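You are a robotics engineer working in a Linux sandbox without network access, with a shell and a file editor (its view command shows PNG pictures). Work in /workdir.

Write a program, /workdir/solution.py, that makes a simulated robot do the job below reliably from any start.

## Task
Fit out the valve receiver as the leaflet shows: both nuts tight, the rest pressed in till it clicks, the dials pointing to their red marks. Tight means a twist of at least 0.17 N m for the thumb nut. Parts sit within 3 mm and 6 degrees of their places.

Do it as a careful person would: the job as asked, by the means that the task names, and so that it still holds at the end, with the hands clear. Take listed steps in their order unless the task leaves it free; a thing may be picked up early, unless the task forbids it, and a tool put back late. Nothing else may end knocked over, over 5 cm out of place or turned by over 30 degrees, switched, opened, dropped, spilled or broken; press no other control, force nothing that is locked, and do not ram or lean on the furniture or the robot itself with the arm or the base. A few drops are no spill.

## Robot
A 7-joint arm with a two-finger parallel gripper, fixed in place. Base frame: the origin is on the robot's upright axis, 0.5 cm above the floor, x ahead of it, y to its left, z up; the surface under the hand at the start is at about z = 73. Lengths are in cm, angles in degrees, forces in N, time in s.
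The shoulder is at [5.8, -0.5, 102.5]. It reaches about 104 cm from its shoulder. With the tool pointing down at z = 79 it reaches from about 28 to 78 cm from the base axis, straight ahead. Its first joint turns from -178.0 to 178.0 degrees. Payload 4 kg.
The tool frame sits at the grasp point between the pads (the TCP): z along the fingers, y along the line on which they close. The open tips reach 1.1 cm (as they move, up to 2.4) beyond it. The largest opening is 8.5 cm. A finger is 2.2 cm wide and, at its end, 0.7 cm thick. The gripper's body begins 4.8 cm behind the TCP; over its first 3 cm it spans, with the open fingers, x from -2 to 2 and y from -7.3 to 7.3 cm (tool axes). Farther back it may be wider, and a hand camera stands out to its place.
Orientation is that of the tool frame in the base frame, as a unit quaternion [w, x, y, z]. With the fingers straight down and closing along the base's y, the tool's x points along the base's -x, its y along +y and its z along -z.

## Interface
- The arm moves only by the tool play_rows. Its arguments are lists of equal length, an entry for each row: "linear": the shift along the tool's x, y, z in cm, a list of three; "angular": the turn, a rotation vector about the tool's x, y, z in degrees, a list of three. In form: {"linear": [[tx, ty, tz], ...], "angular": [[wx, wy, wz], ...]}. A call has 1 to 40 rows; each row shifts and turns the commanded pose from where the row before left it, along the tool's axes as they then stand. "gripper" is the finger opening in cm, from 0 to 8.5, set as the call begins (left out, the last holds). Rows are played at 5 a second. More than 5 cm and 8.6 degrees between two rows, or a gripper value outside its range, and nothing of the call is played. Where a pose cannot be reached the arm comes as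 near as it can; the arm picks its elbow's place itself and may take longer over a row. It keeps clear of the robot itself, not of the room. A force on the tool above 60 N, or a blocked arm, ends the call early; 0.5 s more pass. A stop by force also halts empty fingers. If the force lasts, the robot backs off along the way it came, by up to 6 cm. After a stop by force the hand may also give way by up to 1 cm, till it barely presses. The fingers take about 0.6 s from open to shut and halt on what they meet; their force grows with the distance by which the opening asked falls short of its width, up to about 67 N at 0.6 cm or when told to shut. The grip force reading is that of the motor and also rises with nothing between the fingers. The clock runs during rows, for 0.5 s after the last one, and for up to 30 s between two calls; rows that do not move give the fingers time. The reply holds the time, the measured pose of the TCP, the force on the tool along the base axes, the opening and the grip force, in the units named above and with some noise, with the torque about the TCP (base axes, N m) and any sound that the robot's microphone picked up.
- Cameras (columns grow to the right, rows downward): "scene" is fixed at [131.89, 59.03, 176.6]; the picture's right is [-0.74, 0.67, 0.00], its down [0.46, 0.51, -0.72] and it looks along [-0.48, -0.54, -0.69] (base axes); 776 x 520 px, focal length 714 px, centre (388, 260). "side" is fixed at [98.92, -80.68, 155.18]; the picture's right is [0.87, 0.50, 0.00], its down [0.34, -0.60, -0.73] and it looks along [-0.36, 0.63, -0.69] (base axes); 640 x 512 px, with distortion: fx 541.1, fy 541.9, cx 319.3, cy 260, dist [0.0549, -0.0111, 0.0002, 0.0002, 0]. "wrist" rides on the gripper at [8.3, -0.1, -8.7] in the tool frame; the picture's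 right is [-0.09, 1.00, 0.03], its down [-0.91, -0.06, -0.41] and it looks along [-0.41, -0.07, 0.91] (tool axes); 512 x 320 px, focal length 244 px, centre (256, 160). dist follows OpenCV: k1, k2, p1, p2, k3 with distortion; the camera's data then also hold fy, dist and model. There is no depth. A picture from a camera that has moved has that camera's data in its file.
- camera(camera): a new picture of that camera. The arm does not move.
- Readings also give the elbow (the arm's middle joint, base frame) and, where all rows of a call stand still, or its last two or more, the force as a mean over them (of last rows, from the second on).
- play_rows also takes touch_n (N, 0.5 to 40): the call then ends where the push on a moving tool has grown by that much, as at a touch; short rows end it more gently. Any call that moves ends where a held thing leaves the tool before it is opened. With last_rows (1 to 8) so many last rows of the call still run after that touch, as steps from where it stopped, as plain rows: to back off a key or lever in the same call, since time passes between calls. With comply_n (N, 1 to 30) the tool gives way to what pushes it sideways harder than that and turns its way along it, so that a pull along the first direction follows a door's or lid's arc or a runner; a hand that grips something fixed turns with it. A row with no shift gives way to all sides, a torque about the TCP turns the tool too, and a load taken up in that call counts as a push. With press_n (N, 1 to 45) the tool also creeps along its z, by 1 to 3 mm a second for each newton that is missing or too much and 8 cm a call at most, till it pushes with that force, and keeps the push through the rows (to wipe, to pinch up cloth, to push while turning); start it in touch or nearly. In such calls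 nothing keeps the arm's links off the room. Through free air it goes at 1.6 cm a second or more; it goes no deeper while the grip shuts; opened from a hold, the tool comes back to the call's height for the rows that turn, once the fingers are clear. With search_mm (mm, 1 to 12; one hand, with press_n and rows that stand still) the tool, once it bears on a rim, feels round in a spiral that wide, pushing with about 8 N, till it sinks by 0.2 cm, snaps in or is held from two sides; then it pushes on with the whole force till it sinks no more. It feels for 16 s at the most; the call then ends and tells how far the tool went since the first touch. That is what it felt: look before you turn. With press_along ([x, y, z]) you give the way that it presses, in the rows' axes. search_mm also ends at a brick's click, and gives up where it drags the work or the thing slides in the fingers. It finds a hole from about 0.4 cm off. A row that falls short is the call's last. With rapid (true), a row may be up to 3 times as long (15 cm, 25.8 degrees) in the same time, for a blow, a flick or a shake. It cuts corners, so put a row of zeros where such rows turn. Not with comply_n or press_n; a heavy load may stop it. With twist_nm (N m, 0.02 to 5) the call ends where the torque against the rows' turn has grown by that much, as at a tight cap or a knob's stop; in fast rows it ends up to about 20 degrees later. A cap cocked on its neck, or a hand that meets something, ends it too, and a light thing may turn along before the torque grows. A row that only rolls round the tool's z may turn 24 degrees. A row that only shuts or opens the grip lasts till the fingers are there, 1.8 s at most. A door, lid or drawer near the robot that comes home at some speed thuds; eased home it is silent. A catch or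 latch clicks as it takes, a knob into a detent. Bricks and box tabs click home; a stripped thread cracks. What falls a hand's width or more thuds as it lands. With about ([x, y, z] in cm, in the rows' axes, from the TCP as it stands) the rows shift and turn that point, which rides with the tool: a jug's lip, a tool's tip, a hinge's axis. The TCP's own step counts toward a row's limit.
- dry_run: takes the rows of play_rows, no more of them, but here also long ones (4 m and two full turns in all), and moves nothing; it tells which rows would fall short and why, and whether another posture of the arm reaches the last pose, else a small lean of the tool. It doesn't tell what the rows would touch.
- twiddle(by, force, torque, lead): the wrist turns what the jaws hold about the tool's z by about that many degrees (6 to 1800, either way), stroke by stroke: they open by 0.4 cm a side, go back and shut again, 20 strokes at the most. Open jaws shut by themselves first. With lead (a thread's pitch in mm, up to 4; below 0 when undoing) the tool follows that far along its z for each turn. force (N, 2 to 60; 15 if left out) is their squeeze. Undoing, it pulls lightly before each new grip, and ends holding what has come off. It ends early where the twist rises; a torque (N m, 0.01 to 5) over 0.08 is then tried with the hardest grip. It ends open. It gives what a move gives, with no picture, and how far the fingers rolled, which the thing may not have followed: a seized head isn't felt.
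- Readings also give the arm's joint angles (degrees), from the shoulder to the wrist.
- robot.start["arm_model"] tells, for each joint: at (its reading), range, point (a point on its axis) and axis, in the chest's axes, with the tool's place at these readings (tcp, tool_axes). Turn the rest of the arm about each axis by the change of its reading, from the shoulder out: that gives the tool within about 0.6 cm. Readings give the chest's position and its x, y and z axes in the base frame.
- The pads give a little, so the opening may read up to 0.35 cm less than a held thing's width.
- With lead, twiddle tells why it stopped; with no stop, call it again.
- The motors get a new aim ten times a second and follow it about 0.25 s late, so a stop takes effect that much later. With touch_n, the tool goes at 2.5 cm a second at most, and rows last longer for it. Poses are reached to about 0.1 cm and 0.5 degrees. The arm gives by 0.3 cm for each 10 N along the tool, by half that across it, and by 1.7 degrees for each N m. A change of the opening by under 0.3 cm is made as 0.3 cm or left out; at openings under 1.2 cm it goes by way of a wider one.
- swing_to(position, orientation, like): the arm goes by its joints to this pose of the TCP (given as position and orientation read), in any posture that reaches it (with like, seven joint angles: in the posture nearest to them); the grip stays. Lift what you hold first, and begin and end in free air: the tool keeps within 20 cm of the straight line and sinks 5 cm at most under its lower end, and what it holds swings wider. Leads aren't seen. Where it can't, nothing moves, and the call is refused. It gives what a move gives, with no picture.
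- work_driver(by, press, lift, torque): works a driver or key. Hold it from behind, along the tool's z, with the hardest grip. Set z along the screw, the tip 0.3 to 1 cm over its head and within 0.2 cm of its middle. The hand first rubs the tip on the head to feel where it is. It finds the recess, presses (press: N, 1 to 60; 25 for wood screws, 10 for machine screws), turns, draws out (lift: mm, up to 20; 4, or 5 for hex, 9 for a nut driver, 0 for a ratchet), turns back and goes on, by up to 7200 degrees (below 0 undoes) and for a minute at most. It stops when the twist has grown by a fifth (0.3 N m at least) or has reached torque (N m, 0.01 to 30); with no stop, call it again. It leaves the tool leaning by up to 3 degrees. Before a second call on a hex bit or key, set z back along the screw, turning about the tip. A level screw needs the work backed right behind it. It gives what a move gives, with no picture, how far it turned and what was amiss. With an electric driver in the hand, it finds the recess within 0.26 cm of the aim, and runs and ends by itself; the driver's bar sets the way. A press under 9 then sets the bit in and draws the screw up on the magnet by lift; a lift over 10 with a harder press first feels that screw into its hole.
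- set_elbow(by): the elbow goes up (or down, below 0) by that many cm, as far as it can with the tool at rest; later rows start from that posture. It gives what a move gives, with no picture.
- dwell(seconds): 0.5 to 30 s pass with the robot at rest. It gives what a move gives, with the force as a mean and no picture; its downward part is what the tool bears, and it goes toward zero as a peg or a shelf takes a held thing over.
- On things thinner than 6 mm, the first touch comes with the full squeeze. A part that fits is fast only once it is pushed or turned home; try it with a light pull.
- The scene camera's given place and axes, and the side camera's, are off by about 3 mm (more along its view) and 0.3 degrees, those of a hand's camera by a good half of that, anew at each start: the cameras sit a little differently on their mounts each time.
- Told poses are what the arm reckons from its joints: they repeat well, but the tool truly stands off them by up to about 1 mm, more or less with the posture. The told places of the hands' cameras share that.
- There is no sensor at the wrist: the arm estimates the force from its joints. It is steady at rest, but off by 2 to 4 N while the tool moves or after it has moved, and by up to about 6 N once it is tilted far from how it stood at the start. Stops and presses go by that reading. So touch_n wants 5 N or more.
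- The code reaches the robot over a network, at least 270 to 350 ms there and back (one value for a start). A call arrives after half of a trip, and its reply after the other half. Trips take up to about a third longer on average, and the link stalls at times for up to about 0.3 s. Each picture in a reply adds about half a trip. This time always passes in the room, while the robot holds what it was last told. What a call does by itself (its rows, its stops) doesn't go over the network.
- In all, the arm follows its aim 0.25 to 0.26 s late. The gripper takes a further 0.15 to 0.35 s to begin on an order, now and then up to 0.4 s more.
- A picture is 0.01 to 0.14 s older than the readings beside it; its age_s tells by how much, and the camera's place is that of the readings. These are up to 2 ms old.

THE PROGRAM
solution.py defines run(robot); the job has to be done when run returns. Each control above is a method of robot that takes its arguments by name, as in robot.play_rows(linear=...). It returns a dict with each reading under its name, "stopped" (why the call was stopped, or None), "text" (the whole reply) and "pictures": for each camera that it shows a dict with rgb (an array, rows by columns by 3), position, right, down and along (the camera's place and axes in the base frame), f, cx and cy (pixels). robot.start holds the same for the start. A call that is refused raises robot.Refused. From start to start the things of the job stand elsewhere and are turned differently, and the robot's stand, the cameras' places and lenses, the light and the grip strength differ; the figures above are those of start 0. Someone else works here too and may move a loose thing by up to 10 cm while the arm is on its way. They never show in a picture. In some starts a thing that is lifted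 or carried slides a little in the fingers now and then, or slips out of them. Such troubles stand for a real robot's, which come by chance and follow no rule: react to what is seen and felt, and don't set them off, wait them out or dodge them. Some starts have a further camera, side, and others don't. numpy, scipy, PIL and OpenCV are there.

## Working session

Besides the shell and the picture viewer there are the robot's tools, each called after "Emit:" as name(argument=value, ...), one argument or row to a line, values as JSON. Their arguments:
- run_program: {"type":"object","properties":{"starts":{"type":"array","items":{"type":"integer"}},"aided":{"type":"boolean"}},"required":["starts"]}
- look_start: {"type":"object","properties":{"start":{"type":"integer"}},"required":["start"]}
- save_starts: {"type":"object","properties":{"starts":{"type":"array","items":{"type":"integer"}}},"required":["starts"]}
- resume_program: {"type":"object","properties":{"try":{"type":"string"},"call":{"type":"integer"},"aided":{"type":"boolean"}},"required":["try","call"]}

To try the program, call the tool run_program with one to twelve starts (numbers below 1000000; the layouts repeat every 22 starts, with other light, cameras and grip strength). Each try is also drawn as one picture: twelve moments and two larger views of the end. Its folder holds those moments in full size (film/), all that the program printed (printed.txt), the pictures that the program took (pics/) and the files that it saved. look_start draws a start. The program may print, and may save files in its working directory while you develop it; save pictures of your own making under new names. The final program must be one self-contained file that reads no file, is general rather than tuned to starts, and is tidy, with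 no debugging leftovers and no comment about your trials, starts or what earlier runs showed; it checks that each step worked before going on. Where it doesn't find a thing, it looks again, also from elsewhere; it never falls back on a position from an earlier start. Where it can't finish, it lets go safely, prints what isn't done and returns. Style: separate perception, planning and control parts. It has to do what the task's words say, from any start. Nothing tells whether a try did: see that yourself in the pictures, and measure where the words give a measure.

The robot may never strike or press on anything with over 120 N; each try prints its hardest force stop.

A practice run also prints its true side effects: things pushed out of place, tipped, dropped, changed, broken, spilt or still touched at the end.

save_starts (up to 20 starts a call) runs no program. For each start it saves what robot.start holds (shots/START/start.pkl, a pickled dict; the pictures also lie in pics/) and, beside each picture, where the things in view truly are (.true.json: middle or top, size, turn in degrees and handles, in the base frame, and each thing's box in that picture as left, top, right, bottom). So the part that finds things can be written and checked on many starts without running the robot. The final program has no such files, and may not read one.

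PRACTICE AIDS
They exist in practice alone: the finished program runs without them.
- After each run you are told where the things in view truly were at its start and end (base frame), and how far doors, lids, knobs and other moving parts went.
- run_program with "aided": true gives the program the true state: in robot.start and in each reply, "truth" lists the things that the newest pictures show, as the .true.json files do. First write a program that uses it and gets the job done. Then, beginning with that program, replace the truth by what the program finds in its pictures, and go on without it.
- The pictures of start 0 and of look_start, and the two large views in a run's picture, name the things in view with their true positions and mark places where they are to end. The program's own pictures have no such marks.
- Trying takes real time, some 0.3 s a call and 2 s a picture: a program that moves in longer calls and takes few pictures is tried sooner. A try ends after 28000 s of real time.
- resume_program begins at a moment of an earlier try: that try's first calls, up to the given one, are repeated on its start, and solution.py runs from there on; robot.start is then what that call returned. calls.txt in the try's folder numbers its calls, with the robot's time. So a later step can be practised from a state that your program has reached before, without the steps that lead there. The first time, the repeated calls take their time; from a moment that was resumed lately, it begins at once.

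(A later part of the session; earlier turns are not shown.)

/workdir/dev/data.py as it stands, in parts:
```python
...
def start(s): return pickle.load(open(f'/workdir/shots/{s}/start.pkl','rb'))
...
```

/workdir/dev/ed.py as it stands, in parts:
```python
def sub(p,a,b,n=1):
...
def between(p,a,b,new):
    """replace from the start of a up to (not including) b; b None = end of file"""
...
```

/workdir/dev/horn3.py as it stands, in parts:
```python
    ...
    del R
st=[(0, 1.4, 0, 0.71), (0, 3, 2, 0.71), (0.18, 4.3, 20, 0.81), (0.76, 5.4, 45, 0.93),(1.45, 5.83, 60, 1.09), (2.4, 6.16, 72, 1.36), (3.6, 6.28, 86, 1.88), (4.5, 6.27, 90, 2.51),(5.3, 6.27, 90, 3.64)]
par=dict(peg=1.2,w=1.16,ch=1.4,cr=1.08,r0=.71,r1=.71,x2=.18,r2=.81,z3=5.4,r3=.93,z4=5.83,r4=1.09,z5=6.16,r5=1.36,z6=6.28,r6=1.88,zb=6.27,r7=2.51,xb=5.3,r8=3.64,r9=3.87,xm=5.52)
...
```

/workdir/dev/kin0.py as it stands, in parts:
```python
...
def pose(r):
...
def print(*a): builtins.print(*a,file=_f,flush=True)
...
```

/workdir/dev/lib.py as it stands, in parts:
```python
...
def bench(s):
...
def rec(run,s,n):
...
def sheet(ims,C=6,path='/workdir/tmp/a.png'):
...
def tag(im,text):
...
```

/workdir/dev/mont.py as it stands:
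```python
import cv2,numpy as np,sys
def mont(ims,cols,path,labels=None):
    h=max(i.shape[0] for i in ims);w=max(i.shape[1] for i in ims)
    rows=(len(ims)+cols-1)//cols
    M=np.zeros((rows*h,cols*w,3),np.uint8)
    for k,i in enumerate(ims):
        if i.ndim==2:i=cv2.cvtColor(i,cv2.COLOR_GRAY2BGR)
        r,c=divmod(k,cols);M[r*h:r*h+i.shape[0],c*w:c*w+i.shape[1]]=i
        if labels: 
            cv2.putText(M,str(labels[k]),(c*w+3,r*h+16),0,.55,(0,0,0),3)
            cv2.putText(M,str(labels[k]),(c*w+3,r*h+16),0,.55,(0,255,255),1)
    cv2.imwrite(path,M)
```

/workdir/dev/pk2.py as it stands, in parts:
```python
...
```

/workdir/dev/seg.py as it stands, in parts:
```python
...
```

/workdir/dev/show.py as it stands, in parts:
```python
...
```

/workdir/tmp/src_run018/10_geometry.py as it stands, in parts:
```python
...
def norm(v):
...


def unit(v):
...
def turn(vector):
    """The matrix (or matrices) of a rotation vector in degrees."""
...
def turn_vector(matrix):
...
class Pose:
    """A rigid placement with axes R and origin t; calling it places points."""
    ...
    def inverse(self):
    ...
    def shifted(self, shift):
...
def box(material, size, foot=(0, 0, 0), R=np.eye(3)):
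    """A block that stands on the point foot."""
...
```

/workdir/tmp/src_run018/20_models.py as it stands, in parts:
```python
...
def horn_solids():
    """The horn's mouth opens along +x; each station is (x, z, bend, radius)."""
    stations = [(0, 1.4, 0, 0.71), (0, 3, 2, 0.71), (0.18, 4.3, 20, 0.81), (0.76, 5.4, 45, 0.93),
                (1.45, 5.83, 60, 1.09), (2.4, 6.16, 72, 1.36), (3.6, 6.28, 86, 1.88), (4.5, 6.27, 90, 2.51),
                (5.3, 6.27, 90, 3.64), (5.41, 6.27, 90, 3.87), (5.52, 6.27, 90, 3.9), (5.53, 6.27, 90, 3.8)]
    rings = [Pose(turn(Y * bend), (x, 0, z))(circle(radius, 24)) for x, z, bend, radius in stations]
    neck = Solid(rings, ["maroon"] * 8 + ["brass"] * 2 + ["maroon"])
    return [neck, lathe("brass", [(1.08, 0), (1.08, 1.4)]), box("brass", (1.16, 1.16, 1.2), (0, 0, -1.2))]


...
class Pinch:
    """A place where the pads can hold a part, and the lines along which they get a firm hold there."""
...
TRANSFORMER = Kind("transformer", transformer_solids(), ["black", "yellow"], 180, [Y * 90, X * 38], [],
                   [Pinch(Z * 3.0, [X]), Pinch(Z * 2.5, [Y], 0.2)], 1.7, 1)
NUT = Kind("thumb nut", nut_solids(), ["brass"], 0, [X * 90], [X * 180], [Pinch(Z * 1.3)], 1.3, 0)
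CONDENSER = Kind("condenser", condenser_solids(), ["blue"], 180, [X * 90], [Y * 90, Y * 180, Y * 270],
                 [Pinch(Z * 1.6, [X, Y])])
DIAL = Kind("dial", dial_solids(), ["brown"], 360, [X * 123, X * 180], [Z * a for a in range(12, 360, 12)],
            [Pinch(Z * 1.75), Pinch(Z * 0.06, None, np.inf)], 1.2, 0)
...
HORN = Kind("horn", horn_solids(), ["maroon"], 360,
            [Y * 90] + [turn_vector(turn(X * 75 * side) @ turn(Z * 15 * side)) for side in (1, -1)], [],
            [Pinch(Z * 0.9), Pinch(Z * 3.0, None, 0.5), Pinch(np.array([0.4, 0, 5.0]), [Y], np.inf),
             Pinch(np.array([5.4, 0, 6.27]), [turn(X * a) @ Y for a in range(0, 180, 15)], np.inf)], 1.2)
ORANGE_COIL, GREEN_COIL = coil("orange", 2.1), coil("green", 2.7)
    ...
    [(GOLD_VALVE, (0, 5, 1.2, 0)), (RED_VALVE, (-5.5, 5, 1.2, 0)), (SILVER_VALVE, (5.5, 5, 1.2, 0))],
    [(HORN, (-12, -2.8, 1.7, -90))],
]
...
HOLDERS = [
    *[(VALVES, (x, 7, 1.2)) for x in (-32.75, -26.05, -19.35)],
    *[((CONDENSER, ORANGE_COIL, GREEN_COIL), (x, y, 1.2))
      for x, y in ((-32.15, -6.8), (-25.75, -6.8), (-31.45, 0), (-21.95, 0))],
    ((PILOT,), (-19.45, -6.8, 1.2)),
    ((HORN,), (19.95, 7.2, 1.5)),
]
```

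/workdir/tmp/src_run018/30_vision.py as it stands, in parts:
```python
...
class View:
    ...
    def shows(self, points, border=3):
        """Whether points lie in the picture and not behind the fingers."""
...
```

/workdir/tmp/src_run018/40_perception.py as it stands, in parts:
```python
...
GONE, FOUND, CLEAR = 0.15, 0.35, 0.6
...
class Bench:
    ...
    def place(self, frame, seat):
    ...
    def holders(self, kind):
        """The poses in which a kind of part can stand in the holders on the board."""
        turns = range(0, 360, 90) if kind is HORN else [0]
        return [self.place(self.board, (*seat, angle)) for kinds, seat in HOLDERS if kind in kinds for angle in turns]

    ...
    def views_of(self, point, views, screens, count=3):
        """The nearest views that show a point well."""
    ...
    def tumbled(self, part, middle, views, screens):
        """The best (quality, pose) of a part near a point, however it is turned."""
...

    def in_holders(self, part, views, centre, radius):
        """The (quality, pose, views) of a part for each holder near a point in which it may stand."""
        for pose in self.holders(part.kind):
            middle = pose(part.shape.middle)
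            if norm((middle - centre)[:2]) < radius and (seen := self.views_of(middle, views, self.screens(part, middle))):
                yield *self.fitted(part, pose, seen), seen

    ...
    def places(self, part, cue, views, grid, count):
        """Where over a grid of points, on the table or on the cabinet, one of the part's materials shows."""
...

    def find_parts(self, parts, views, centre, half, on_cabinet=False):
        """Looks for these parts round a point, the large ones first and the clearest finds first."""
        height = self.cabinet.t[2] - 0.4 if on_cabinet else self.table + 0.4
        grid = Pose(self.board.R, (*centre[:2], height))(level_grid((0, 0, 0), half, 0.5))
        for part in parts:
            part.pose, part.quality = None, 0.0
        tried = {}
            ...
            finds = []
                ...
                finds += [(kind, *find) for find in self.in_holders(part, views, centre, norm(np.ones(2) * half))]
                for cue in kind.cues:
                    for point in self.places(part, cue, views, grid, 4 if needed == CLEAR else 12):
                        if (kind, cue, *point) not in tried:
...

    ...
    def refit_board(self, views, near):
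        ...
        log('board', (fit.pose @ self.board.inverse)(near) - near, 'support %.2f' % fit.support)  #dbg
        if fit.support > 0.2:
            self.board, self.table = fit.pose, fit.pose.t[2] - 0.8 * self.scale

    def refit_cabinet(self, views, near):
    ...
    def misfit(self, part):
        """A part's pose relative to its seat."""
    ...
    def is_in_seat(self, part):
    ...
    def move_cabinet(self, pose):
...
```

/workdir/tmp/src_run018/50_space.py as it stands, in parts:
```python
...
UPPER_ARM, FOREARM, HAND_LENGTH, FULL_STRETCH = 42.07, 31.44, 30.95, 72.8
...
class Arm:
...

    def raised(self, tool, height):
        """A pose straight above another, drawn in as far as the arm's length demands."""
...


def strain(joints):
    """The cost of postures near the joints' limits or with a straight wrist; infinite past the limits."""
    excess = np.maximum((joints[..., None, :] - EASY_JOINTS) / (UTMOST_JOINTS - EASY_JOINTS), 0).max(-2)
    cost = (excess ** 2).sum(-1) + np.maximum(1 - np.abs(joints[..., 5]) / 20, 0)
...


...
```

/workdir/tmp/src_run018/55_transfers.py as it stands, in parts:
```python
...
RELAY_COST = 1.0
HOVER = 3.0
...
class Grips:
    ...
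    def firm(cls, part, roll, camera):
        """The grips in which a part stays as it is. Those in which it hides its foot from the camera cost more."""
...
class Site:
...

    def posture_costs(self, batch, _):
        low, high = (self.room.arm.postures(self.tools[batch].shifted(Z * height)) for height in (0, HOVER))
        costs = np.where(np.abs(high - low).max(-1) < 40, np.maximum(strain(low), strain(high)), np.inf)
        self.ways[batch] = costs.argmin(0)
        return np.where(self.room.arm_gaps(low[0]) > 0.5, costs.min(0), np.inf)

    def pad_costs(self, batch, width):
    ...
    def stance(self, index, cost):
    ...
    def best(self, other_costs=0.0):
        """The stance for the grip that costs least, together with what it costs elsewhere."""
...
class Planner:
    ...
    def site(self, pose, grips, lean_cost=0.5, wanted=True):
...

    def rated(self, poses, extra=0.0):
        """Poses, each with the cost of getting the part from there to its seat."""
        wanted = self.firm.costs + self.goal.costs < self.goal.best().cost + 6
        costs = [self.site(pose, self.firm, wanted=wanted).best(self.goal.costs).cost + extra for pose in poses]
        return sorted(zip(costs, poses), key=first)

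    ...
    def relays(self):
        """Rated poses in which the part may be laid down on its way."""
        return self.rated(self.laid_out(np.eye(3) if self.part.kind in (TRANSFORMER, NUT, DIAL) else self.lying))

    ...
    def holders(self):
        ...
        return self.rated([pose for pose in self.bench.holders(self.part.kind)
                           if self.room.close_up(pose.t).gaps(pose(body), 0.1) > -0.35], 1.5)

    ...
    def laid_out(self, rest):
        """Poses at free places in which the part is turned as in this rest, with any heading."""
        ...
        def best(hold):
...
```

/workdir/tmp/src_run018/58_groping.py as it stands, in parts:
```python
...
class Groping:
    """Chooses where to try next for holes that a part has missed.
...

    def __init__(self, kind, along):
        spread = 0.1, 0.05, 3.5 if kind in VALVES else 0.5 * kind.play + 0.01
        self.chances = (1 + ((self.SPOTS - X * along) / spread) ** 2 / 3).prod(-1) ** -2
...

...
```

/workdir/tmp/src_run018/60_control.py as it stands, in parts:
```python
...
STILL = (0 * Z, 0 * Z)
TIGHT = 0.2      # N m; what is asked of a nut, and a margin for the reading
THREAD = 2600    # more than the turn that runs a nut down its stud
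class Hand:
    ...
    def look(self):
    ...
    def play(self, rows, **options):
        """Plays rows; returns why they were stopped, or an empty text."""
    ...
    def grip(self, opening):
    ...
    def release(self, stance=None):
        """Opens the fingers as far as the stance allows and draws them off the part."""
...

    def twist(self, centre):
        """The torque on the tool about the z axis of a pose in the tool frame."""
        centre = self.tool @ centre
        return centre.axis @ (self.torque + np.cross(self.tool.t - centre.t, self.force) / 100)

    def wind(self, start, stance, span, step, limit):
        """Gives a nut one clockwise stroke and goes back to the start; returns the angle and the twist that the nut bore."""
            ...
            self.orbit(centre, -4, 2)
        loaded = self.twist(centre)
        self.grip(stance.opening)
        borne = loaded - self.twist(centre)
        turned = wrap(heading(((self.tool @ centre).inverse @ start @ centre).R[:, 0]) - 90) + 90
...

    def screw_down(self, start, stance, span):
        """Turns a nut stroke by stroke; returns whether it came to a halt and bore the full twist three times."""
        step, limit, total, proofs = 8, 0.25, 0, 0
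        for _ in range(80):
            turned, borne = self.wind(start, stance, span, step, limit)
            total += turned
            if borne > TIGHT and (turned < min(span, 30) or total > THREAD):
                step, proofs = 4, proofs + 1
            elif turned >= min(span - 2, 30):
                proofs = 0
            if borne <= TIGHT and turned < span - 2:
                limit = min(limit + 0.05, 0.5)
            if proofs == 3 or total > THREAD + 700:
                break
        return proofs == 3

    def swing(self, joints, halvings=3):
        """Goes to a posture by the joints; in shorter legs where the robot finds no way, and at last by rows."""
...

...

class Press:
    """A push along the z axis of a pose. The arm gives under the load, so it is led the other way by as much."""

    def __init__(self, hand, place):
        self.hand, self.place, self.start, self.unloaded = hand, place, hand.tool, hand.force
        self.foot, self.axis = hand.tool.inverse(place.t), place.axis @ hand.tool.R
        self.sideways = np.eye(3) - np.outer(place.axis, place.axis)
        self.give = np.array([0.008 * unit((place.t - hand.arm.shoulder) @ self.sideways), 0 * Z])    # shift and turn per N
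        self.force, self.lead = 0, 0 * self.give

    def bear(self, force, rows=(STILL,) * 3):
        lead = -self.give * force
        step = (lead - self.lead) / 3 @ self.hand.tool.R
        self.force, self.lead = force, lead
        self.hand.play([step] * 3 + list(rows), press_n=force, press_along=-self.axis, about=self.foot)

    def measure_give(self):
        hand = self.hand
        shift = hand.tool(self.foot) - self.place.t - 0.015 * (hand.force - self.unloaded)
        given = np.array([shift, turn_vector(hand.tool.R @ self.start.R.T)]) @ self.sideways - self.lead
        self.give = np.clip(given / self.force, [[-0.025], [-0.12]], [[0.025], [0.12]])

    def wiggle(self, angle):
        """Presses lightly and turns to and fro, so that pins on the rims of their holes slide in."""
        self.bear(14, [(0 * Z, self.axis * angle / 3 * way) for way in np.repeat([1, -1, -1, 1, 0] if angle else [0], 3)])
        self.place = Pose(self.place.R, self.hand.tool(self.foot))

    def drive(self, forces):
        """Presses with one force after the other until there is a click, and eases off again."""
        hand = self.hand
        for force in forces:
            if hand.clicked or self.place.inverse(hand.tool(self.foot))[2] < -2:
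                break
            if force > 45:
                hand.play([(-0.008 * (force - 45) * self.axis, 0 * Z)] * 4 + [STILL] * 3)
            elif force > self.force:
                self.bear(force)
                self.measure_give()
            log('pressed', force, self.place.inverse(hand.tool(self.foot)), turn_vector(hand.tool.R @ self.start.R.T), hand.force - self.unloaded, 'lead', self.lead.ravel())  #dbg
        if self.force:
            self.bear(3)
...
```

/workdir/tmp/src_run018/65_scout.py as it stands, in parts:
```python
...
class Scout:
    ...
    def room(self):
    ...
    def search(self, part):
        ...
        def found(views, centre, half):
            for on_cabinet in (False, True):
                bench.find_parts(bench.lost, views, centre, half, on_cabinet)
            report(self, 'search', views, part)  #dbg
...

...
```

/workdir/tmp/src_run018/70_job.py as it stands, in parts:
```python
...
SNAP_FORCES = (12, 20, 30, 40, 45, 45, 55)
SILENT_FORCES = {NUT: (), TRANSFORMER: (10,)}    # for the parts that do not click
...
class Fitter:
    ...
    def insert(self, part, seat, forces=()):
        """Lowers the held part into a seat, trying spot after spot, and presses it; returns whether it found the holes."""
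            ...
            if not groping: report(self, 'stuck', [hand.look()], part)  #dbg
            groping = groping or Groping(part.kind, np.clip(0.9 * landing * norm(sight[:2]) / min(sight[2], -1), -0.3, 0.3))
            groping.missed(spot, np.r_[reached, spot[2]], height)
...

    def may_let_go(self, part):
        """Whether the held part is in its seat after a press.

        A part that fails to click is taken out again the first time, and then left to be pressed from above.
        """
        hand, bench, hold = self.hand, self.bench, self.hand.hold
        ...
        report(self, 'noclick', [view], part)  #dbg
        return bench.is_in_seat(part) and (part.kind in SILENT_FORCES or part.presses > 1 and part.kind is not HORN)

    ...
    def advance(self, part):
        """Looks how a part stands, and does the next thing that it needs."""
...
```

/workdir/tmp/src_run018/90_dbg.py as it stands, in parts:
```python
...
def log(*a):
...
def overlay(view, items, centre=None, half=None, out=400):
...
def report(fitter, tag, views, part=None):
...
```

```bash
cd /workdir && python dev/pk2.py 18_20:31-34 18_8:84-87 18_8:104-108 | cut -c1-120 | awk '/^\[/{n++; if(n>7)next} !/^\[/{if($0!~/stuck/)n=0} 1'; W=500 C=3 python dev/show.py 18_20:32,33,36 18_8:85,86,105
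```

```text
d031_seat_condenser q 0.31 true-est [ 0.03  0.06 -0.06] tilt 2/4 yaw 116.0/116
cabinet [ 0.01 -0.01  0.01] [ 0.06 -0.09  0.03] support 0.42 share 0.71
d032_seat_condenser q 0.20 true-est [ 0.09 -0.02 -0.07] tilt 1/4 yaw 116.0/116
[0. 0. 0.] [ 0.01 -0. -0.05] [ 0.05 -0.02 -0.06] elev 3 dF [-3. -1. 15.] dT [0.07 0.04 0.13]
d033_stuck_condenser q -0.12 true-est [0.14 0.02 0.03] tilt 3/1 yaw 115.0/116
[0.27 0.01 0. ] [ 0.37 -0.01 -0.04] [ 0.39 -0.02 -0.05] elev 3 dF [-5. -2. 14.] dT [ 0.4  -0.16  0.04]
[0.21 0.01 0. ] [ 0.21 0. -0.07] [ 0.32 -0.06 -0.04] elev 3 dF [-5. -1. 13.] dT [ 0.34 -0.17  0.03]
[0.3 0.05 0. ] [ 0.42 -0.01 -0.05] [ 0.45 0.06 -0.04] elev 3 dF [-4. -1. 14.] dT [ 0.08 -0.19 -0.03]
[ 0.15 -0.01 0. ] [ 0.24 -0.05 -0.06] [ 0.29 -0.05 -0.06] elev 3 dF [-3. -1. 16.] dT [-0.16  0.12 -0.01]
[ 0.44 -0.01 0. ] [ 0.53 -0.05 -0.04] [ 0.56 -0.09 -0.04] elev 3 dF [-2.  0. 14.] dT [ 0.18 -0.1  -0.26]
[0.27 0.09 0. ] [ 0.33 -0. -0.04] [ 0.35 -0. -0.05] elev 3 dF [-3. -1. 13.] dT [ 0.37 -0.19 -0.04]
cabinet [-0.01  0.12 -0.12] [ 0.02 -0.18  0.15] support 0.46 share 0.79
cabinet [ 0.14 -0.07  0.12] [-0.11  0.22 -0.37] support 0.43 share 0.72
d034_seat_condenser q 0.29 true-est [ 0.1   0.   -0.06] tilt 2/4 yaw 116.0/116
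d084_seat_orangecoil q 0.68 true-est [0.04 0.27 0.01] tilt 13/0 yaw 89.0/-92
cabinet [-0.02 -0.02 -0.  ] [ 0.01  0.02 -0.04] support 0.52 share 0.40
d085_seat_orangecoil q 0.60 true-est [ 0.01  0.34 -0.01] tilt 13/1 yaw 89.0/-91
[0. 0. 0.] [-0.03 -0.01 0.12] [ 0.13 -0.06 0.06] elev 83 dF [-1.  0. 12.] dT [-0.27 -0.39 -0.17]
d086_stuck_orangecoil q 0.49 true-est [-0.01  0.4   0.08] tilt 16/0 yaw 89.0/-92
[-0.14 0.03 0. ] [-0.01 0.07 0.07] [0.01 0.03 0.06] elev 83 dF [-1.  1. 12.] dT [-0.08 -0.09  0.08]
[-0.14 -0.01 0. ] [-0.12 0. 0.05] [-0.07 0.03 0.05] elev 83 dF [-3. -2. 12.] dT [ 0.15 -0.27  0.03]
[0.02 0. 0. ] [0.14 0.01 0.07] [ 0.15 -0.03 0.07] elev 83 dF [-2. -2. 12.] dT [ 0.23 -0.16  0.25]
[-0.11 -0.07 0. ] [-0.04 -0.05 0.04] [ 0.14 -0.03 0.03] elev 83 dF [-1.  0. 13.] dT [-0.03  0.07  0.01]
[-0.07 -0.08 0. ] [ 0.01 -0.03 0.06] [ 0.05 -0.06 0.05] elev 83 dF [-1. -2. 13.] dT [ 0.07 -0.03  0.15]
[0. 0.07 0. ] [0.03 0.04 0.03] [0.13 0.07 0.03] elev 83 dF [-2. -1. 12.] dT [ 0.24 -0.2   0.16]
cabinet [-0.    0.02 -0.04] [-0.06 -0.4  -0.09] support 0.39 share 0.65
cabinet [ 0.05 -0.06  0.06] [ 0.01  0.34 -0.02] support 0.52 share 0.44
d087_seat_orangecoil q 0.36 true-est [0.01 0.41 0.11] tilt 18/3 yaw 90.0/-90
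d104_seat_greencoil q 0.21 true-est [ 0.03  0.13 -0.02] tilt 1/1 yaw 89.0/89
cabinet [ 0.01 -0.    0.01] [-0.03  0.11 -0.03] support 0.39 share 0.33
d105_seat_greencoil q 0.19 true-est [-0.02  0.23 -0.03] tilt 3/5 yaw 89.0/89
[0. 0. 0.] [-0.06 -0.01 -0.05] [-0.07 -0.02 -0.06] elev 63 dF [ 1.  0. 15.] dT [-0.02  0.35  0.01]
d106_stuck_greencoil q 0.18 true-est [ 0.07  0.31 -0.04] tilt 2/1 yaw 89.0/89
[0.13 0.01 0. ] [ 0.17 -0.03 -0.01] [ 0.17 -0.05 -0.01] elev 63 dF [-3.  1. 13.] dT [ 0.01 -0.09 -0.01]
[0.06 0.02 0. ] [ 0.03 -0.03 -0.03] [ 0.02 -0.07 -0.03] elev 63 dF [-1.  0. 13.] dT [-0.11  0.01 -0.19]
[-0.09 0.05 0. ] [-0.1 0.08 -0.03] [-0.1 0.06 -0.03] elev 63 dF [-0.  1. 15.] dT [ 0.06  0.16 -0.22]
[0.06 0.07 0. ] [ 0.15 -0.01 -0.02] [ 0.14 -0.02 -0.03] elev 63 dF [ 0.  1. 12.] dT [-0.19  0.27  0.03]
[-0.17 -0. 0. ] [-0.15 -0.06 -0.03] [-0.17 -0.1 -0.03] elev 63 dF [-3. -0. 13.] dT [-0.05 -0.12 -0.11]
[ 0. -0.02 0. ] [ 0.05 -0.03 -0.04] [ 0.03 -0.08 -0.04] elev 63 dF [-2.  2. 13.] dT [-0.32  0.1  -0.06]
cabinet [ 0.11  0.01 -0.14] [ 0.42 -0.74  0.12] support 0.40 share 0.65
cabinet [-0.01  0.03 -0.01] [0.4  0.14 0.05] support 0.45 share 0.39
d107_seat_greencoil q 0.16 true-est [ 0.07 -0.   -0.05] tilt 2/3 yaw -91.0/-91
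cabinet [-0.    0.01  0.01] [0.11 0.11 0.09] support 0.49 share 0.38
d108_seat_greencoil q 0.15 true-est [ 0.04  0.01 -0.04] tilt 1/1 yaw -91.0/-91
```

View /workdir/tmp/a.png

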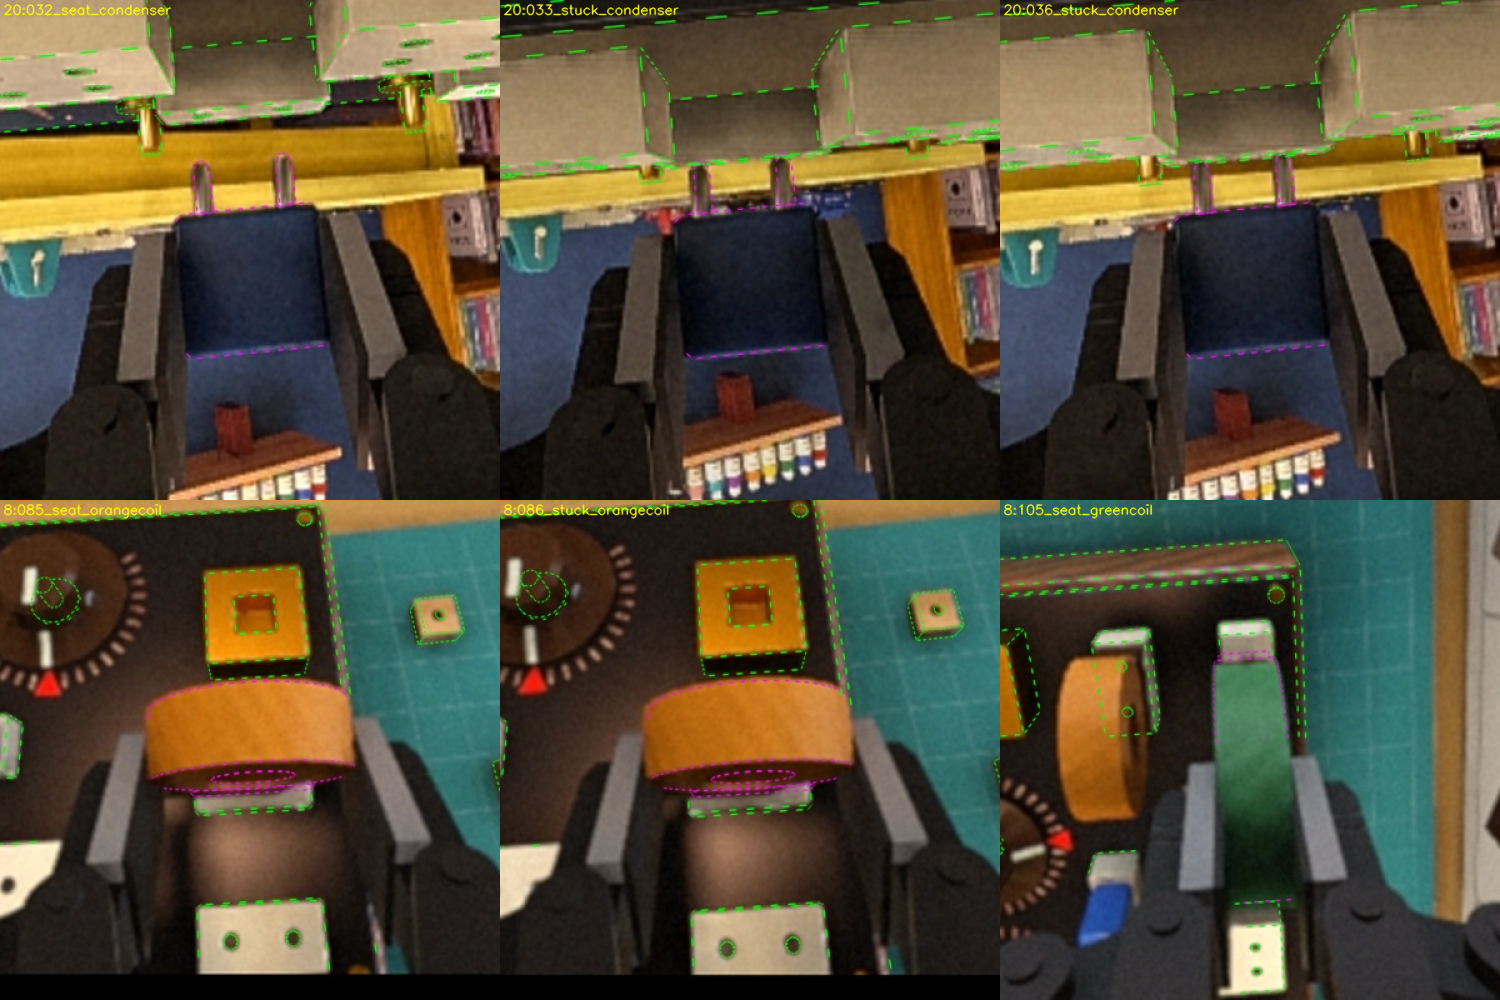

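```bash
cd /workdir && python dev/brief.py 18_0 | grep "^thumb" | cut -c1-250; grep -n -B16 "it is not between" runs/018_start0/log.txt | head -17 | sed -e 's/play_ //' -e "s/'//g" -e 's/q \[[^]]*\]//' -e 's/, / /g' | cut -c1-170;  grep  "^NUT" runs/018_start0/log.txt | sed -n '28,42p' ; python dev/seg.py 18_12 103 104 all q | head -12
```

```text
thumb nut#1 c138 t256: d011 q0.91; direct 1.4/19; S1.6/19; P1; no[-0.01 -0.03 0.78]; d017
thumb nut#2 c166 t322: d018 q0.88; !in seat [0.05 -0.01 0.66]; stroke 4.9 75/22; NUT 34x sum 2445 last [(75, -0.08), (75, 0.21), (40, 0.06)]; TROUBLE it is not between the fingers;
thumb nut#3 c355 t722: CAB(0.4 -0.1 -0.1 -0.7 s0.4); d019 q0.94; !in seat [0.06 0.01 0.14]; stroke 5.4 75/22; NUT 6x sum 120 last [(10, 0.57), (5, -0.26), (8, 0.48)]; d020
thumb nut#1 c411 t820: d021 q0.86; direct 1.9/19; S2.2/26; P1; no[-0.03 -0.01 0.65]; d027
thumb nut#2 c439 t888: d028 q0.68; !in seat [0.12 -0.06 0.52]; stroke 5.6 60/21; NUT 45x sum 2542 last [(25, 0.35), (10, -0.01), (17, 0.1)]; TROUBLE it is not between the fingers;
thumb nut#3 c680 t1361: CAB(0.6 0.0 -0.1 0.3 s0.41); d029 q0.77; !in seat [0.07 0.08 0.12]; stroke 6.8 45/22; NUT 3x sum 12 last [(4, 0.74), (4, 0.69), (4, 1.03)]; d030
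409-   . 342 696.8 {n: 1 d: [-0.1 0.08 -0.06]} p [84.09 -8.55 82.81] F [0.0 -1.7 1.5] T [0.22 0.06 0.05] g 2.81 0.1  
410-   . 343 698.5 {n: 2 d: [0.0 0.0 0.0] gripper: 0.0} p [84.11 -8.48 82.78] F [0.53 -0.32 0.96] T [0.17 -0.02 0.06] g 2.4 67.2  
411-   . 344 701.3 {n: 10 d: [0.0 0.0 0.0] twist_nm: 0.4} p [84.34 -7.38 82.79] F [2.5 -0.5 0.2] T [0.51 -0.19 0.31] g 2.4 67.1  
412-   . 345 703.0 {n: 2 d: [0.0 0.0 0.0] gripper: 2.85} p [84.23 -7.43 82.8] F [0.58 -1.28 0.13] T [0.33 0.23 0.09] g 2.83 0.1  
413-NUT turned 75 borne 0.21 [ 0.11 -0.01  0.08]
414-   . 346 705.6 {n: 4 d: [0.0 0.0 0.0] rapid: True} p [84.04 -8.48 82.74] F [0.2 -2.2 -1.1] T [0.23 0.02 0.16] g 2.88 0.1  
415-   . 347 707.3 {n: 2 d: [0.0 0.0 0.0] gripper: 0.0} p [84.1 -8.62 82.8] F [0.5 -1.95 -1.06] T [0.18 -0.16 0.11] g 2.44 66.7  
416-   . 348 709.5 {n: 10 d: [0.0 0.0 0.0] twist_nm: 0.4} p [84.0 -7.87 83.48] F [-2.0 -1.1 1.5] T [0.14 -0.17 0.0] g 0.0 53.9  {stopped: stopped in row 5: the held thing
417-   . 349 710.8 {n: 2 d: [0.0 0.0 0.0]} p [84.05 -7.99 83.49] F [-0.3 -1.6 0.0] T [0.19 0.06 0.06] g 0.0 53.6  
418-   . 350 712.4 {n: 2 d: [0.0 0.0 0.0] gripper: 2.85} p [84.06 -7.97 83.49] F [-0.49 -1.54 0.26] T [0.17 0.01 0.0] g 2.88 0.1  
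419-NUT turned 40 borne 0.06 [0.18 0.05 0.77]
420-   . 351 714.5 {n: 2 d: [0.0 0.0 0.0] rapid: True} p [84.18 -8.53 83.42] F [0.1 -1.5 1.6] T [0.1 0.14 0.05] g 2.88 0.1  
421-   . 352 715.6 {n: 1 d: [-0.35 -0.11 0.6]} p [84.05 -8.51 82.66] F [-1.0 -3.0 1.5] T [0.39 -0.05 0.16] g 2.88 0.2  
422-   . 353 717.7 {n: 2 d: [0.0 0.0 0.0] gripper: 0.0} p [84.07 -8.74 83.41] F [-1.98 -3.13 3.94] T [0.05 -0.11 -0.17] g 0.0 56.6  
423-   . 354 720.0 {n: 2 d: [0.0 0.0 0.0] gripper: 2.85} p [84.07 -8.75 83.41] F [-0.8 -1.15 -0.22] T [0.09 -0.18 -0.17] g 2.88 0.1  
424-   . 355 721.7 {n: 4 d: [1.11 -0.0 -2.79]} p [84.11 -8.55 85.8] F [0.1 -2.7 -0.2] T [0.29 0.12 0.07] g 2.88 0.0  
425:TROUBLE it is not between the fingers
NUT turned 75 borne 0.02 [0.01 0.14 0.13]
NUT turned 75 borne -0.06 [ 0.01 -0.01 -0.  ]
NUT turned 75 borne 0.33 [-0.04 -0.09 -0.03]
NUT turned 75 borne -0.10 [-0.04  0.04  0.01]
NUT turned 75 borne -0.08 [0.01 0.16 0.05]
NUT turned 75 borne 0.21 [ 0.11 -0.01  0.08]
NUT turned 40 borne 0.06 [0.18 0.05 0.77]
NUT turned 69 borne 0.13 [0.07 0.   0.02]
NUT turned 24 borne 0.42 [ 0.04  0.06 -0.01]
NUT turned 4 borne 0.17 [0.22 0.03 0.71]
NUT turned 10 borne 0.57 [ 0.09 -0.08 -0.07]
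NUT turned 5 borne -0.26 [ 0.24 -0.15  0.66]
NUT turned 8 borne 0.48 [ 0.04 -0.09 -0.03]
NUT turned 61 borne 0.09 [-0.01 -0.05 -0.07]
NUT turned 60 borne -0.17 [-0.03  0.04 -0.09]
d103_lifted_silvervalve q 0.71 true-est [-0. -0.11 -0.13] tilt 85/85 yaw 161.0/149
seating 1.4 lean 36.0
 . 843 1832.4 {n: 2 d: [3.81 0.0 -3.23]} p [47.37 -35.84 84.98] F [0.2 -1.4 2.9] T [0.25 -0.17 -0.1] g 3.31 40.6 q [-15 52 2 85 52 68 -134]
 . 844 1833.6 {n: 2 d: [3.81 -0.01 -3.24]} p [47.31 -35.73 89.97] F [0.7 -0.4 2.7] T [0.14 -0.18 -0.02] g 3.31 41.0 q [-15 48 2 84 50 72 -129]
 . 845 1834.9 {n: 2 d: [3.8 -0.0 -3.25]} p [47.31 -35.75 94.95] F [1.3 -1.5 3.0] T [0.18 0.01 -0.27] g 3.31 41.1 q [-16 43 0 82 50 76 -124]
 . 846 1836.2 {n: 2 d: [3.8 -0.0 -3.25]} p [47.38 -35.67 99.97] F [1.5 -1.2 1.8] T [0.07 0.0 -0.24] g 3.31 41.1 q [-16 40 1 78 48 81 -119]
laying 0.5 [ 49.08 -36.89 74.86] [-0.48 0.87 0.14]
 . 847 1846.0 swing {} p [38.87 -30.41 87.76] F [0.5 -1.2 -1.1] T [-0.04 0.15 -0.09] g 3.31 40.6 q [-42 42 1 81 0 76 2]
 . 848 1853.5 swing {} p [44.26 -39.6 93.0] F [-0.6 -1.0 -0.5] T [-0.13 0.01 0.03] g 3.31 40.9 q [-71 43 -2 84 -48 70 123]
 . 849 1859.5 {n: 13 d: [-9.4 -0.01 8.92] touch_n: 12} p [44.3 -39.66 80.01] F [1.1 -1.4 0.6] T [-0.14 0.18 0.09] g 3.31 40.2 q [-72 56 -4 87 -52 60 136]
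 . 850 1861.9 {n: 8 d: [-2.13 -0.05 1.99] touch_n: 7} p [44.26 -39.62 77.15] F [-0.6 -0.7 2.0] T [-0.11 0.03 -0.02] g 3.31 40.7 q [-72 59 -4 87 -53 57 138]
 . 851 1863.5 {n: 2 d: [0.0 0.0 0.0] gripper: 5.2} p [44.24 -39.61 77.15] F [-0.66 -0.63 1.62] T [-0.13 0.05 -0.02] g 5.27 0.0 q [-72 59 -4 87 -53 57 138]
```

```bash
cd /workdir/dev && grep -il crack ../runs/018_*/log.txt; cat > t4.py <<'E'
from lib import *
ims=[]
for n in (82,83,84):
    B,p,V,r=rec(18,17,n)
    T=[t for t in r['truth'] if 'condenser' in t['name']] if isinstance(r['truth'],list) else [t for k,t in r['truth'].items() if 'condenser' in str(k)]
    print(n,p.last_seen,[(t['centre'],t['tilt']) for t in T],[q.pose and q.middle for q in B.parts[3:5]])
    c=np.array([58.3,-40.8,76.4]);c2=np.array([58.0,-7.9,76.8])
    for cc in (c,c2):
      for v in sorted([v for v in V if v.shows(cc[None])[0]],key=lambda v:norm(v.camera.t-cc))[:2]:
        ims.append(tag(overlay(v,[],cc,5,300),f'{n} {cc[1]}'))
sheet(ims,4)
E
python t4.py
```

```text
82 None [([58.2, -7.8, 76.8], 180), ([72.4, 1.1, 75.1], 90)] [array([72.48,  1.11, 75.07]), None]
83 None [([58.2, -7.8, 76.8], 180), ([72.4, 1.1, 75.1], 90)] [array([72.48,  1.11, 75.07]), None]
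84 None [([58.2, -7.8, 76.8], 180), ([72.4, 1.1, 75.1], 90)] [array([72.48,  1.11, 75.07]), None]
```

View /workdir/tmp/a.png

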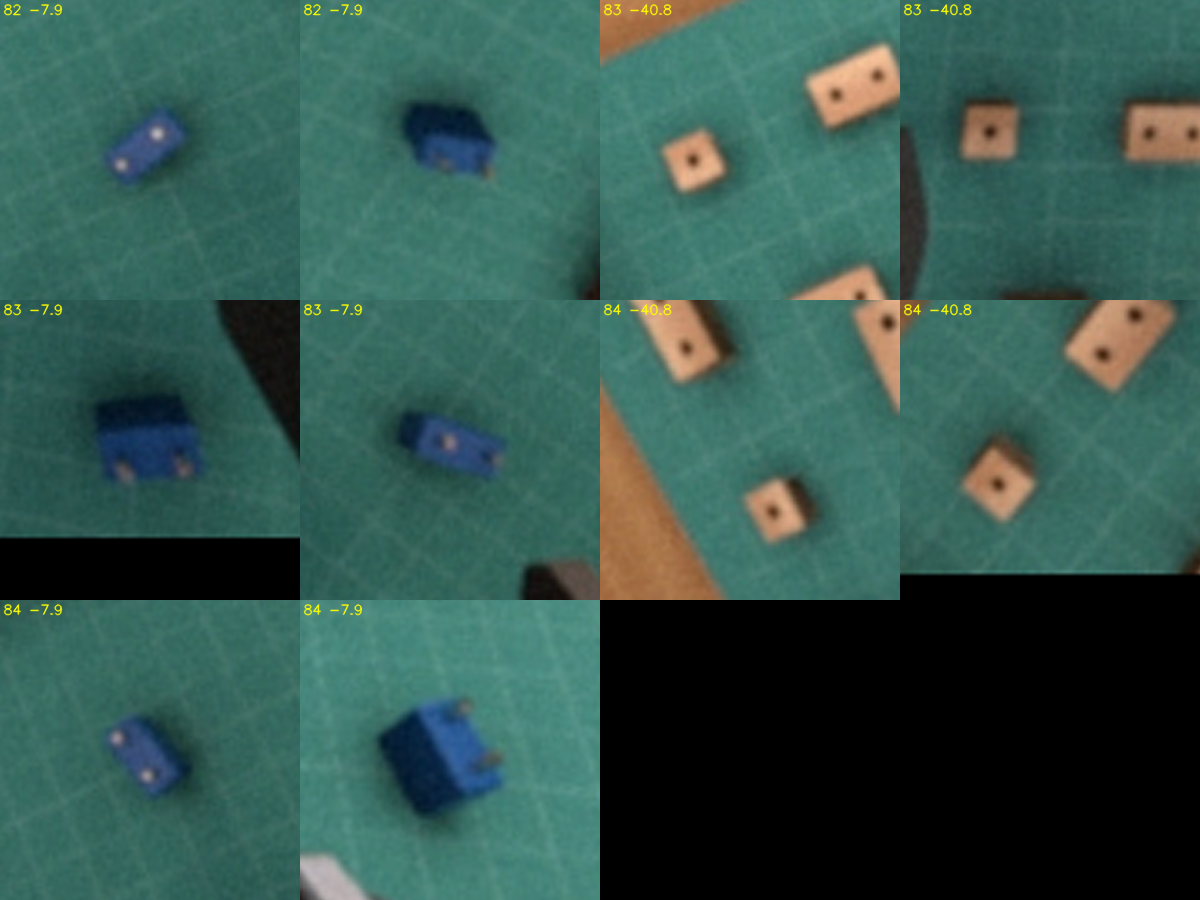

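```bash
cd /workdir && cat > tmp/edit1.py <<'E'
import sys;sys.path.insert(0,'/workdir/dev')
from ed import *
# models
sub('20','box("brass", (1.16, 1.16, 1.2), (0, 0, -1.2))','box("brass", (1.14, 1.14, 1.35), (0, 0, -1.35))')
sub('20','(0.76, 5.4, 45, 0.93)','(0.76, 5.35, 45, 0.93)')
sub('20','(2.4, 6.16, 72, 1.36), (3.6, 6.28, 86, 1.88)','(2.4, 6.13, 72, 1.36), (3.6, 6.24, 86, 1.89)')
sub('20','(5.3, 6.27, 90, 3.64)','(5.3, 6.27, 90, 3.72)')
sub('20','for a in range(0, 180, 15)], np.inf)], 1.2)','for a in range(0, 180, 15)], np.inf)], 1.4)')
sub('20','(-12, -2.8, 1.7, -90)','(-12, -2.8, 1.85, -90)')
sub('20','(19.95, 7.2, 1.5)),\n]','(19.95, 7.2, 1.63)),\n]')
sub('20','''["blue"], 180, [X * 90], [Y * 90, Y * 180, Y * 270],
                 [Pinch(Z * 1.6, [X, Y])])''','''["blue"], 180, [X * 90, Y * 90, X * 180],
                 [Y * 90, Y * 180, Y * 270], [Pinch(Z * 1.6, [X, Y])])''')
# perception
sub('40','''        turns = range(0, 360, 90) if kind is HORN else [0]
        return [self.place(self.board, (*seat, angle)) for kinds, seat in HOLDERS if kind in kinds for angle in turns]''',
'''        return [self.place(self.board, (*seat, 0)) for kinds, seat in HOLDERS if kind in kinds]''')
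sub('40','''    def in_holders(self, part, views, centre, radius):''','''    def askew(self, part, views, grid):
        """The (quality, pose, views) of a part that may lean on something, at the likeliest places."""
        for point in self.places(part, part.kind.cues[0], views, grid, 2):
            screens = self.screens(part, point)
            if len(seen := self.views_of(point, views, screens)) > 1:
                yield *self.tumbled(part, point, seen, screens), seen

    def in_holders(self, part, views, centre, radius):''')
sub('40','''    def find_parts(self, parts, views, centre, half, on_cabinet=False):''','''    def find_parts(self, parts, views, centre, half, on_cabinet=False, fallen=None):''')
sub('40','''                for cue in kind.cues:
''','''                if part is fallen and (size, needed) == (0, CLEAR):
                    finds += [(kind, *find) for find in self.askew(part, views, grid)]
                for cue in kind.cues:
''')
sub('40','''        if fit.support > 0.2:
            self.move_cabinet(fit.pose)
        return fit.support > 0.2 or share < 0.2''','''        if fit.support > 0.15:
            self.move_cabinet(fit.pose)
        return fit.support > 0.15 or share < 0.2''')
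sub('65','bench.find_parts(bench.lost, views, centre, half, on_cabinet)','bench.find_parts(bench.lost, views, centre, half, on_cabinet, part.kind)')
sub('40','if part is fallen and','if kind is fallen and')
# planning
between('50','    def raised(self, tool, height):','\n\ndef strain','''    def raised(self, tools, height):
        """Poses straight above others, drawn in as far as the arm's length demands."""
        wrists = tools.t - tools.axis * HAND_LENGTH - self.shoulder
        outward, stretch = wrists * [1, 1, 0], np.maximum(FULL_STRETCH, norm(wrists))
        excess = norm(outward) - np.sqrt(np.maximum(stretch ** 2 - (wrists[..., 2] + height) ** 2, 0))
        return tools.shifted(Z * height - unit(outward) * np.maximum(excess, 0)[..., None])
''')
between('55','    def posture_costs(self, batch, _):','        self.ways[batch]','''    def posture_costs(self, batch, _):
        arm, tools = self.room.arm, self.tools[batch]
        low, high, aloft = map(arm.postures, (tools, tools.shifted(Z * HOVER), arm.raised(tools, 12)))
        costs = np.where(np.abs(high - low).max(-1) < 40, np.maximum(strain(low), strain(high)), np.inf)
        costs += 2.5 * (np.isinf(strain(aloft)) | (np.abs(aloft - high).max(-1) > 70))
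''')
sub('55','''    def rated(self, poses, extra=0.0):
        """Poses, each with the cost of getting the part from there to its seat."""
        wanted = self.firm.costs + self.goal.costs < self.goal.best().cost + 6
        costs = [self.site(pose, self.firm, wanted=wanted).best(self.goal.costs).cost + extra for pose in poses]''',
'''    def rated(self, poses, onward):
        """Poses, each with the cost of taking the part there and going on, which each firm grip does at its own cost."""
        wanted = self.firm.costs + onward < min(self.firm.costs + onward) + 6
        costs = [self.site(pose, self.firm, wanted=wanted).best(onward).cost for pose in poses]''')
sub('55','''        return self.rated(self.laid_out(np.eye(3) if self.part.kind in (TRANSFORMER, NUT, DIAL) else self.lying))''',
'''        poses = self.laid_out(np.eye(3) if self.part.kind in (TRANSFORMER, NUT, DIAL) else self.lying)
        by_holders = [self.site(pose, self.firm).costs + cost + RELAY_COST for cost, pose in self.holders]
        return self.rated(poses, np.min([self.goal.costs, *by_holders], 0))''')
sub('55','> -0.35], 1.5)','> -0.35], self.goal.costs + 1.5)')
# control
sub('60','''    def twist(self, centre):
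        """The torque on the tool about the z axis of a pose in the tool frame."""
        centre = self.tool @ centre
        return centre.axis @ (self.torque + np.cross(self.tool.t - centre.t, self.force) / 100)
''','''    def moment(self, point):
        """The torque on the tool, in the base's axes, about a point in the tool frame."""
        return self.torque - np.cross(self.tool.R @ point, self.force) / 100
''')
sub('60','''        loaded = self.twist(centre)
        self.grip(stance.opening)
        borne = loaded - self.twist(centre)''','''        loaded = self.moment(centre.t)
        self.grip(stance.opening)
        borne = (loaded - self.moment(centre.t)) @ (self.tool @ centre).axis''')
between('60','    def screw_down(self','    def swing(','''    def screw_down(self, start, stance, span):
        """Turns a nut stroke by stroke; returns whether it came to a halt and bore the full twist again and again."""
        limit, total, proofs = 0.25, 0, []
        for _ in range(80):
            turned, borne = self.wind(start, stance, span, 4 if proofs else 8, limit)
            total += turned
            if borne > TIGHT and (turned < min(span, 30) or total > THREAD):
                proofs.append(min(borne, 0.5))
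            elif turned >= min(span - 2, 30):
                proofs.clear()
            if borne <= TIGHT and turned < span - 2:
                limit = min(limit + 0.05, 0.5)
            if sum(proofs) > 0.8 or total > THREAD + 700:
                break
        return sum(proofs) > 0.8

''')
s=open('/workdir/src/60_control.py').read()
s=s[:s.index('class Press:')]+'''class Press:
    """A push along the z axis of a pose.

    The arm gives under the load, so it is led the other way by as much. It turns with a part that binds in its seat.
    Offsets are pairs of a shift and a turn.
    """

    def __init__(self, hand, place):
        self.hand, self.place, self.start = hand, place, hand.tool
        self.foot, self.axis = hand.tool.inverse(place.t), place.axis @ hand.tool.R
        self.idle_force, self.idle_moment = hand.force, hand.moment(self.foot)
        self.sideways = np.eye(3) - np.outer(place.axis, place.axis)
        self.give = np.array([0.008 * unit((place.t - hand.arm.shoulder) @ self.sideways), 0 * Z])    # per N
        self.force, (self.lead, self.eased) = 0, np.zeros((2, 2, 3))

    def offset(self):
        tool = self.hand.tool
        return np.array([(tool(self.foot) - self.place.t) @ self.sideways, turn_vector(tool.R @ self.start.R.T)])

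    def bear(self, force, rows=(STILL,) * 3):
        """Pushes with a force; past what the robot can keep up by itself, by aiming deeper. A stop takes the push off."""
        lead = self.eased - self.give * force
        step, options = (lead - self.lead) / 3 @ self.hand.tool.R, dict(press_n=force, press_along=-self.axis)
        if force > 45:
            step[0], options = step[0] - self.axis * 0.075 * (force - self.force) / 3, {}
        stopped = self.hand.play([step] * 3 + list(rows), about=self.foot, **options)
        self.force, self.lead = (0, self.offset()) if stopped else (force, lead)

    def measure_give(self):
        shift = 0.015 * (self.hand.force - self.idle_force)
        given = (self.offset() - [shift, 0 * Z] - self.lead) @ self.sideways
        self.give = np.clip(given / self.force, [[-0.025], [-0.12]], [[0.025], [0.12]])

    def ease(self):
        """Lets the next push turn the way that the part is being twisted or tilted; returns whether it is twisted."""
        moment = self.hand.moment(self.foot) - self.idle_moment
        twist, tilt = moment @ self.place.axis, moment @ self.sideways
        binds = abs(twist) > 0.28
        self.eased[1] += binds * np.clip(5 * twist, -2.5, 2.5) * self.place.axis
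        self.eased[1] += np.clip(5 * (norm(tilt) - 0.3), 0, 1.5) * unit(tilt)
        log('moment', moment, 'eased', self.eased[1])  #dbg
        return binds

    def wiggle(self, angle):
        """Presses lightly and turns to and fro, so that pins on the rims of their holes slide in."""
        rows = [(0 * Z, self.axis * angle / 3 * way) for way in np.repeat([1, -1, -1, 1, 0] if angle else [0], 3)]
        for _ in range(3):
            self.bear(14, rows)
            if self.hand.clicked or not self.ease():
                break
        self.place = Pose(self.place.R, self.hand.tool(self.foot))

    def drive(self, forces):
        """Presses with one force after the other until there is a click, and eases off again."""
        hand = self.hand
        for force in (force for force in forces if force >= self.force):
            if hand.clicked or self.place.inverse(hand.tool(self.foot))[2] < -2:
                break
            for stage in [*range(self.force + 15, force - 14, 15), force]:
                self.bear(stage)
            if self.force and not hand.clicked:
                self.measure_give()
                self.ease()
            log('pressed', force, self.place.inverse(hand.tool(self.foot)), self.offset()[1], hand.force - self.idle_force, 'lead', self.lead.ravel())  #dbg
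        if self.force:
            self.bear(3)
        log('CLICK' if hand.clicked else 'NO CLICK', self.place.inverse(hand.tool(self.foot)), self.offset()[1])  #dbg
'''
open('/workdir/src/60_control.py','w').write(s)
sub('70','Groping(part.kind, np.clip(0.9 * landing * norm(sight[:2]) / min(sight[2], -1), -0.3, 0.3))','Groping(part.kind, unit(sight), landing)')
sub('58','''    def __init__(self, kind, along):
''','''    def __init__(self, kind, sight, landing):
        """The camera errs most along its line of sight, so the height of the first landing hints at the shift."""
        along = np.clip(landing * sight[2] * norm(sight[:2]) / (sight[2] ** 2 + 0.06), -0.3, 0.3)
''')
sub('70','''        A part that fails to click is taken out again the first time, and then left to be pressed from above.
''','''        A part that has not clicked is left to be pressed from above; the first time only if it is well in.
''')
sub('70','''        return bench.is_in_seat(part) and (part.kind in SILENT_FORCES or part.presses > 1 and part.kind is not HORN)''',
'''        well_in = bench.misfit(part).t[2] < 0.55 * part.depth
        return bench.is_in_seat(part) and part.kind is not HORN and (well_in or part.kind in SILENT_FORCES or part.presses > 1)''')
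E
python tmp/edit1.py && sed -n '/def shifted/,/^$/p' src/10_geometry.py; sed -n '/^def unit/,/^$/p' src/10_geometry.py; cat > tmp/e1.py <<'E'
def experiment(fitter, part):
    hand, B = fitter.hand, fitter.bench
    seat = min((B.seat(part) @ Pose(turn(Z*a)) for a in (0,180)), key=lambda s: norm(turn_vector(s.R.T @ part.pose.R)))
    hand.listen = lambda r: None
    fitter.insert(part, seat, SNAP_FORCES)
    report(fitter, 'noclick', [hand.look()], part)
    log(fitter.may_let_go(part))
    hand.release()
    fitter.advance(part)
E
python dev/resume.py 18_17:41 tmp/e1.py
```

```text
    def shifted(self, shift):
        return type(self)(self.R, self.t + shift)

def unit(v):
    return v / np.maximum(norm(v), 1e-9)[..., None]

2819 lines
d041_seat_condenser try 018_start17 call 415 947.6 s play_rows
```

Emit:
resume_program(
  try="018_start17",
  call=415,
  aided=true,
)

```text
start 17: the program ran to its end; ended at 1028 s after 38 calls; force stops 0; side effects: none; picture: runs/020_start17/film.png
truly, at the start (base frame, cm): receiver cabinet middle [65.2, -23.4, 78.6], turned -173.0 degrees; iron transformer middle [48.0, 13.0, 77.1], turned 65.0 degrees; red valve middle [43.8, -56.9, 75.9], turned -175.0 degrees; gold valve middle [45.6, -43.8, 79.3], turned -95.0 degrees; silver valve middle [39.8, -44.9, 76.3], turned 87.0 degrees; green tuning coil middle [51.6, -49.3, 78.7], turned 85.0 degrees; orange tuning coil middle [39.2, -55.4, 75.1], turned -111.0 degrees; plug-in condenser middle [62.3, -51.3, 75.8], turned 178.0 degrees; plug-in condenser middle [56.5, -41.9, 75.8], turned 97.0 degrees; tuning dial middle [68.2, -8.3, 75.8], turned 56.0 degrees; tuning dial middle [62.3, 15.3, 75.4], turned -142.0 degrees; pilot light middle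 [58.2, -57.0, 75.1], turned -55.0 degrees; thumb nut middle [60.3, -9.5, 76.0], turned -95.0 degrees; thumb nut middle [58.6, 1.3, 76.0], turned -29.0 degrees; loudspeaker horn middle [49.5, 0.7, 80.5], turned 175.0 degrees; receiver leaflet middle [31.8, -18.2, 87.7], turned 85.0 degrees
truly, at the end (base frame, cm): receiver cabinet middle [64.7, -23.6, 78.6], turned -176.0 degrees; iron transformer middle [53.6, -24.4, 82.3], turned 4.0 degrees; red valve middle [43.8, -56.9, 75.9], turned -175.0 degrees; gold valve middle [45.6, -43.8, 79.3], turned -95.0 degrees; silver valve middle [39.8, -44.9, 76.3], turned 86.0 degrees; green tuning coil middle [51.6, -49.4, 78.7], turned 85.0 degrees; orange tuning coil middle [39.2, -55.4, 75.1], turned -111.0 degrees; plug-in condenser middle [62.3, -51.3, 75.8], turned 178.0 degrees; plug-in condenser middle [67.3, -24.0, 82.2], turned 4.0 degrees; tuning dial middle [68.2, -8.4, 75.8], turned 57.0 degrees; tuning dial middle [62.3, 15.3, 75.4], turned -142.0 degrees; pilot light middle [58.2, -57.0, 75.1], turned -55.0 degrees; thumb nut middle [53.3, -19.9, 81.5], turned 106.0 degrees; thumb nut middle [54.0, -29.1, 81.5], turned -94.0 degrees; loudspeaker horn middle [49.5, 0.7, 80.5], turned 175.0 degrees; teal project board middle [54.3, -20.4, 76.7], turned 85.0 degrees
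```

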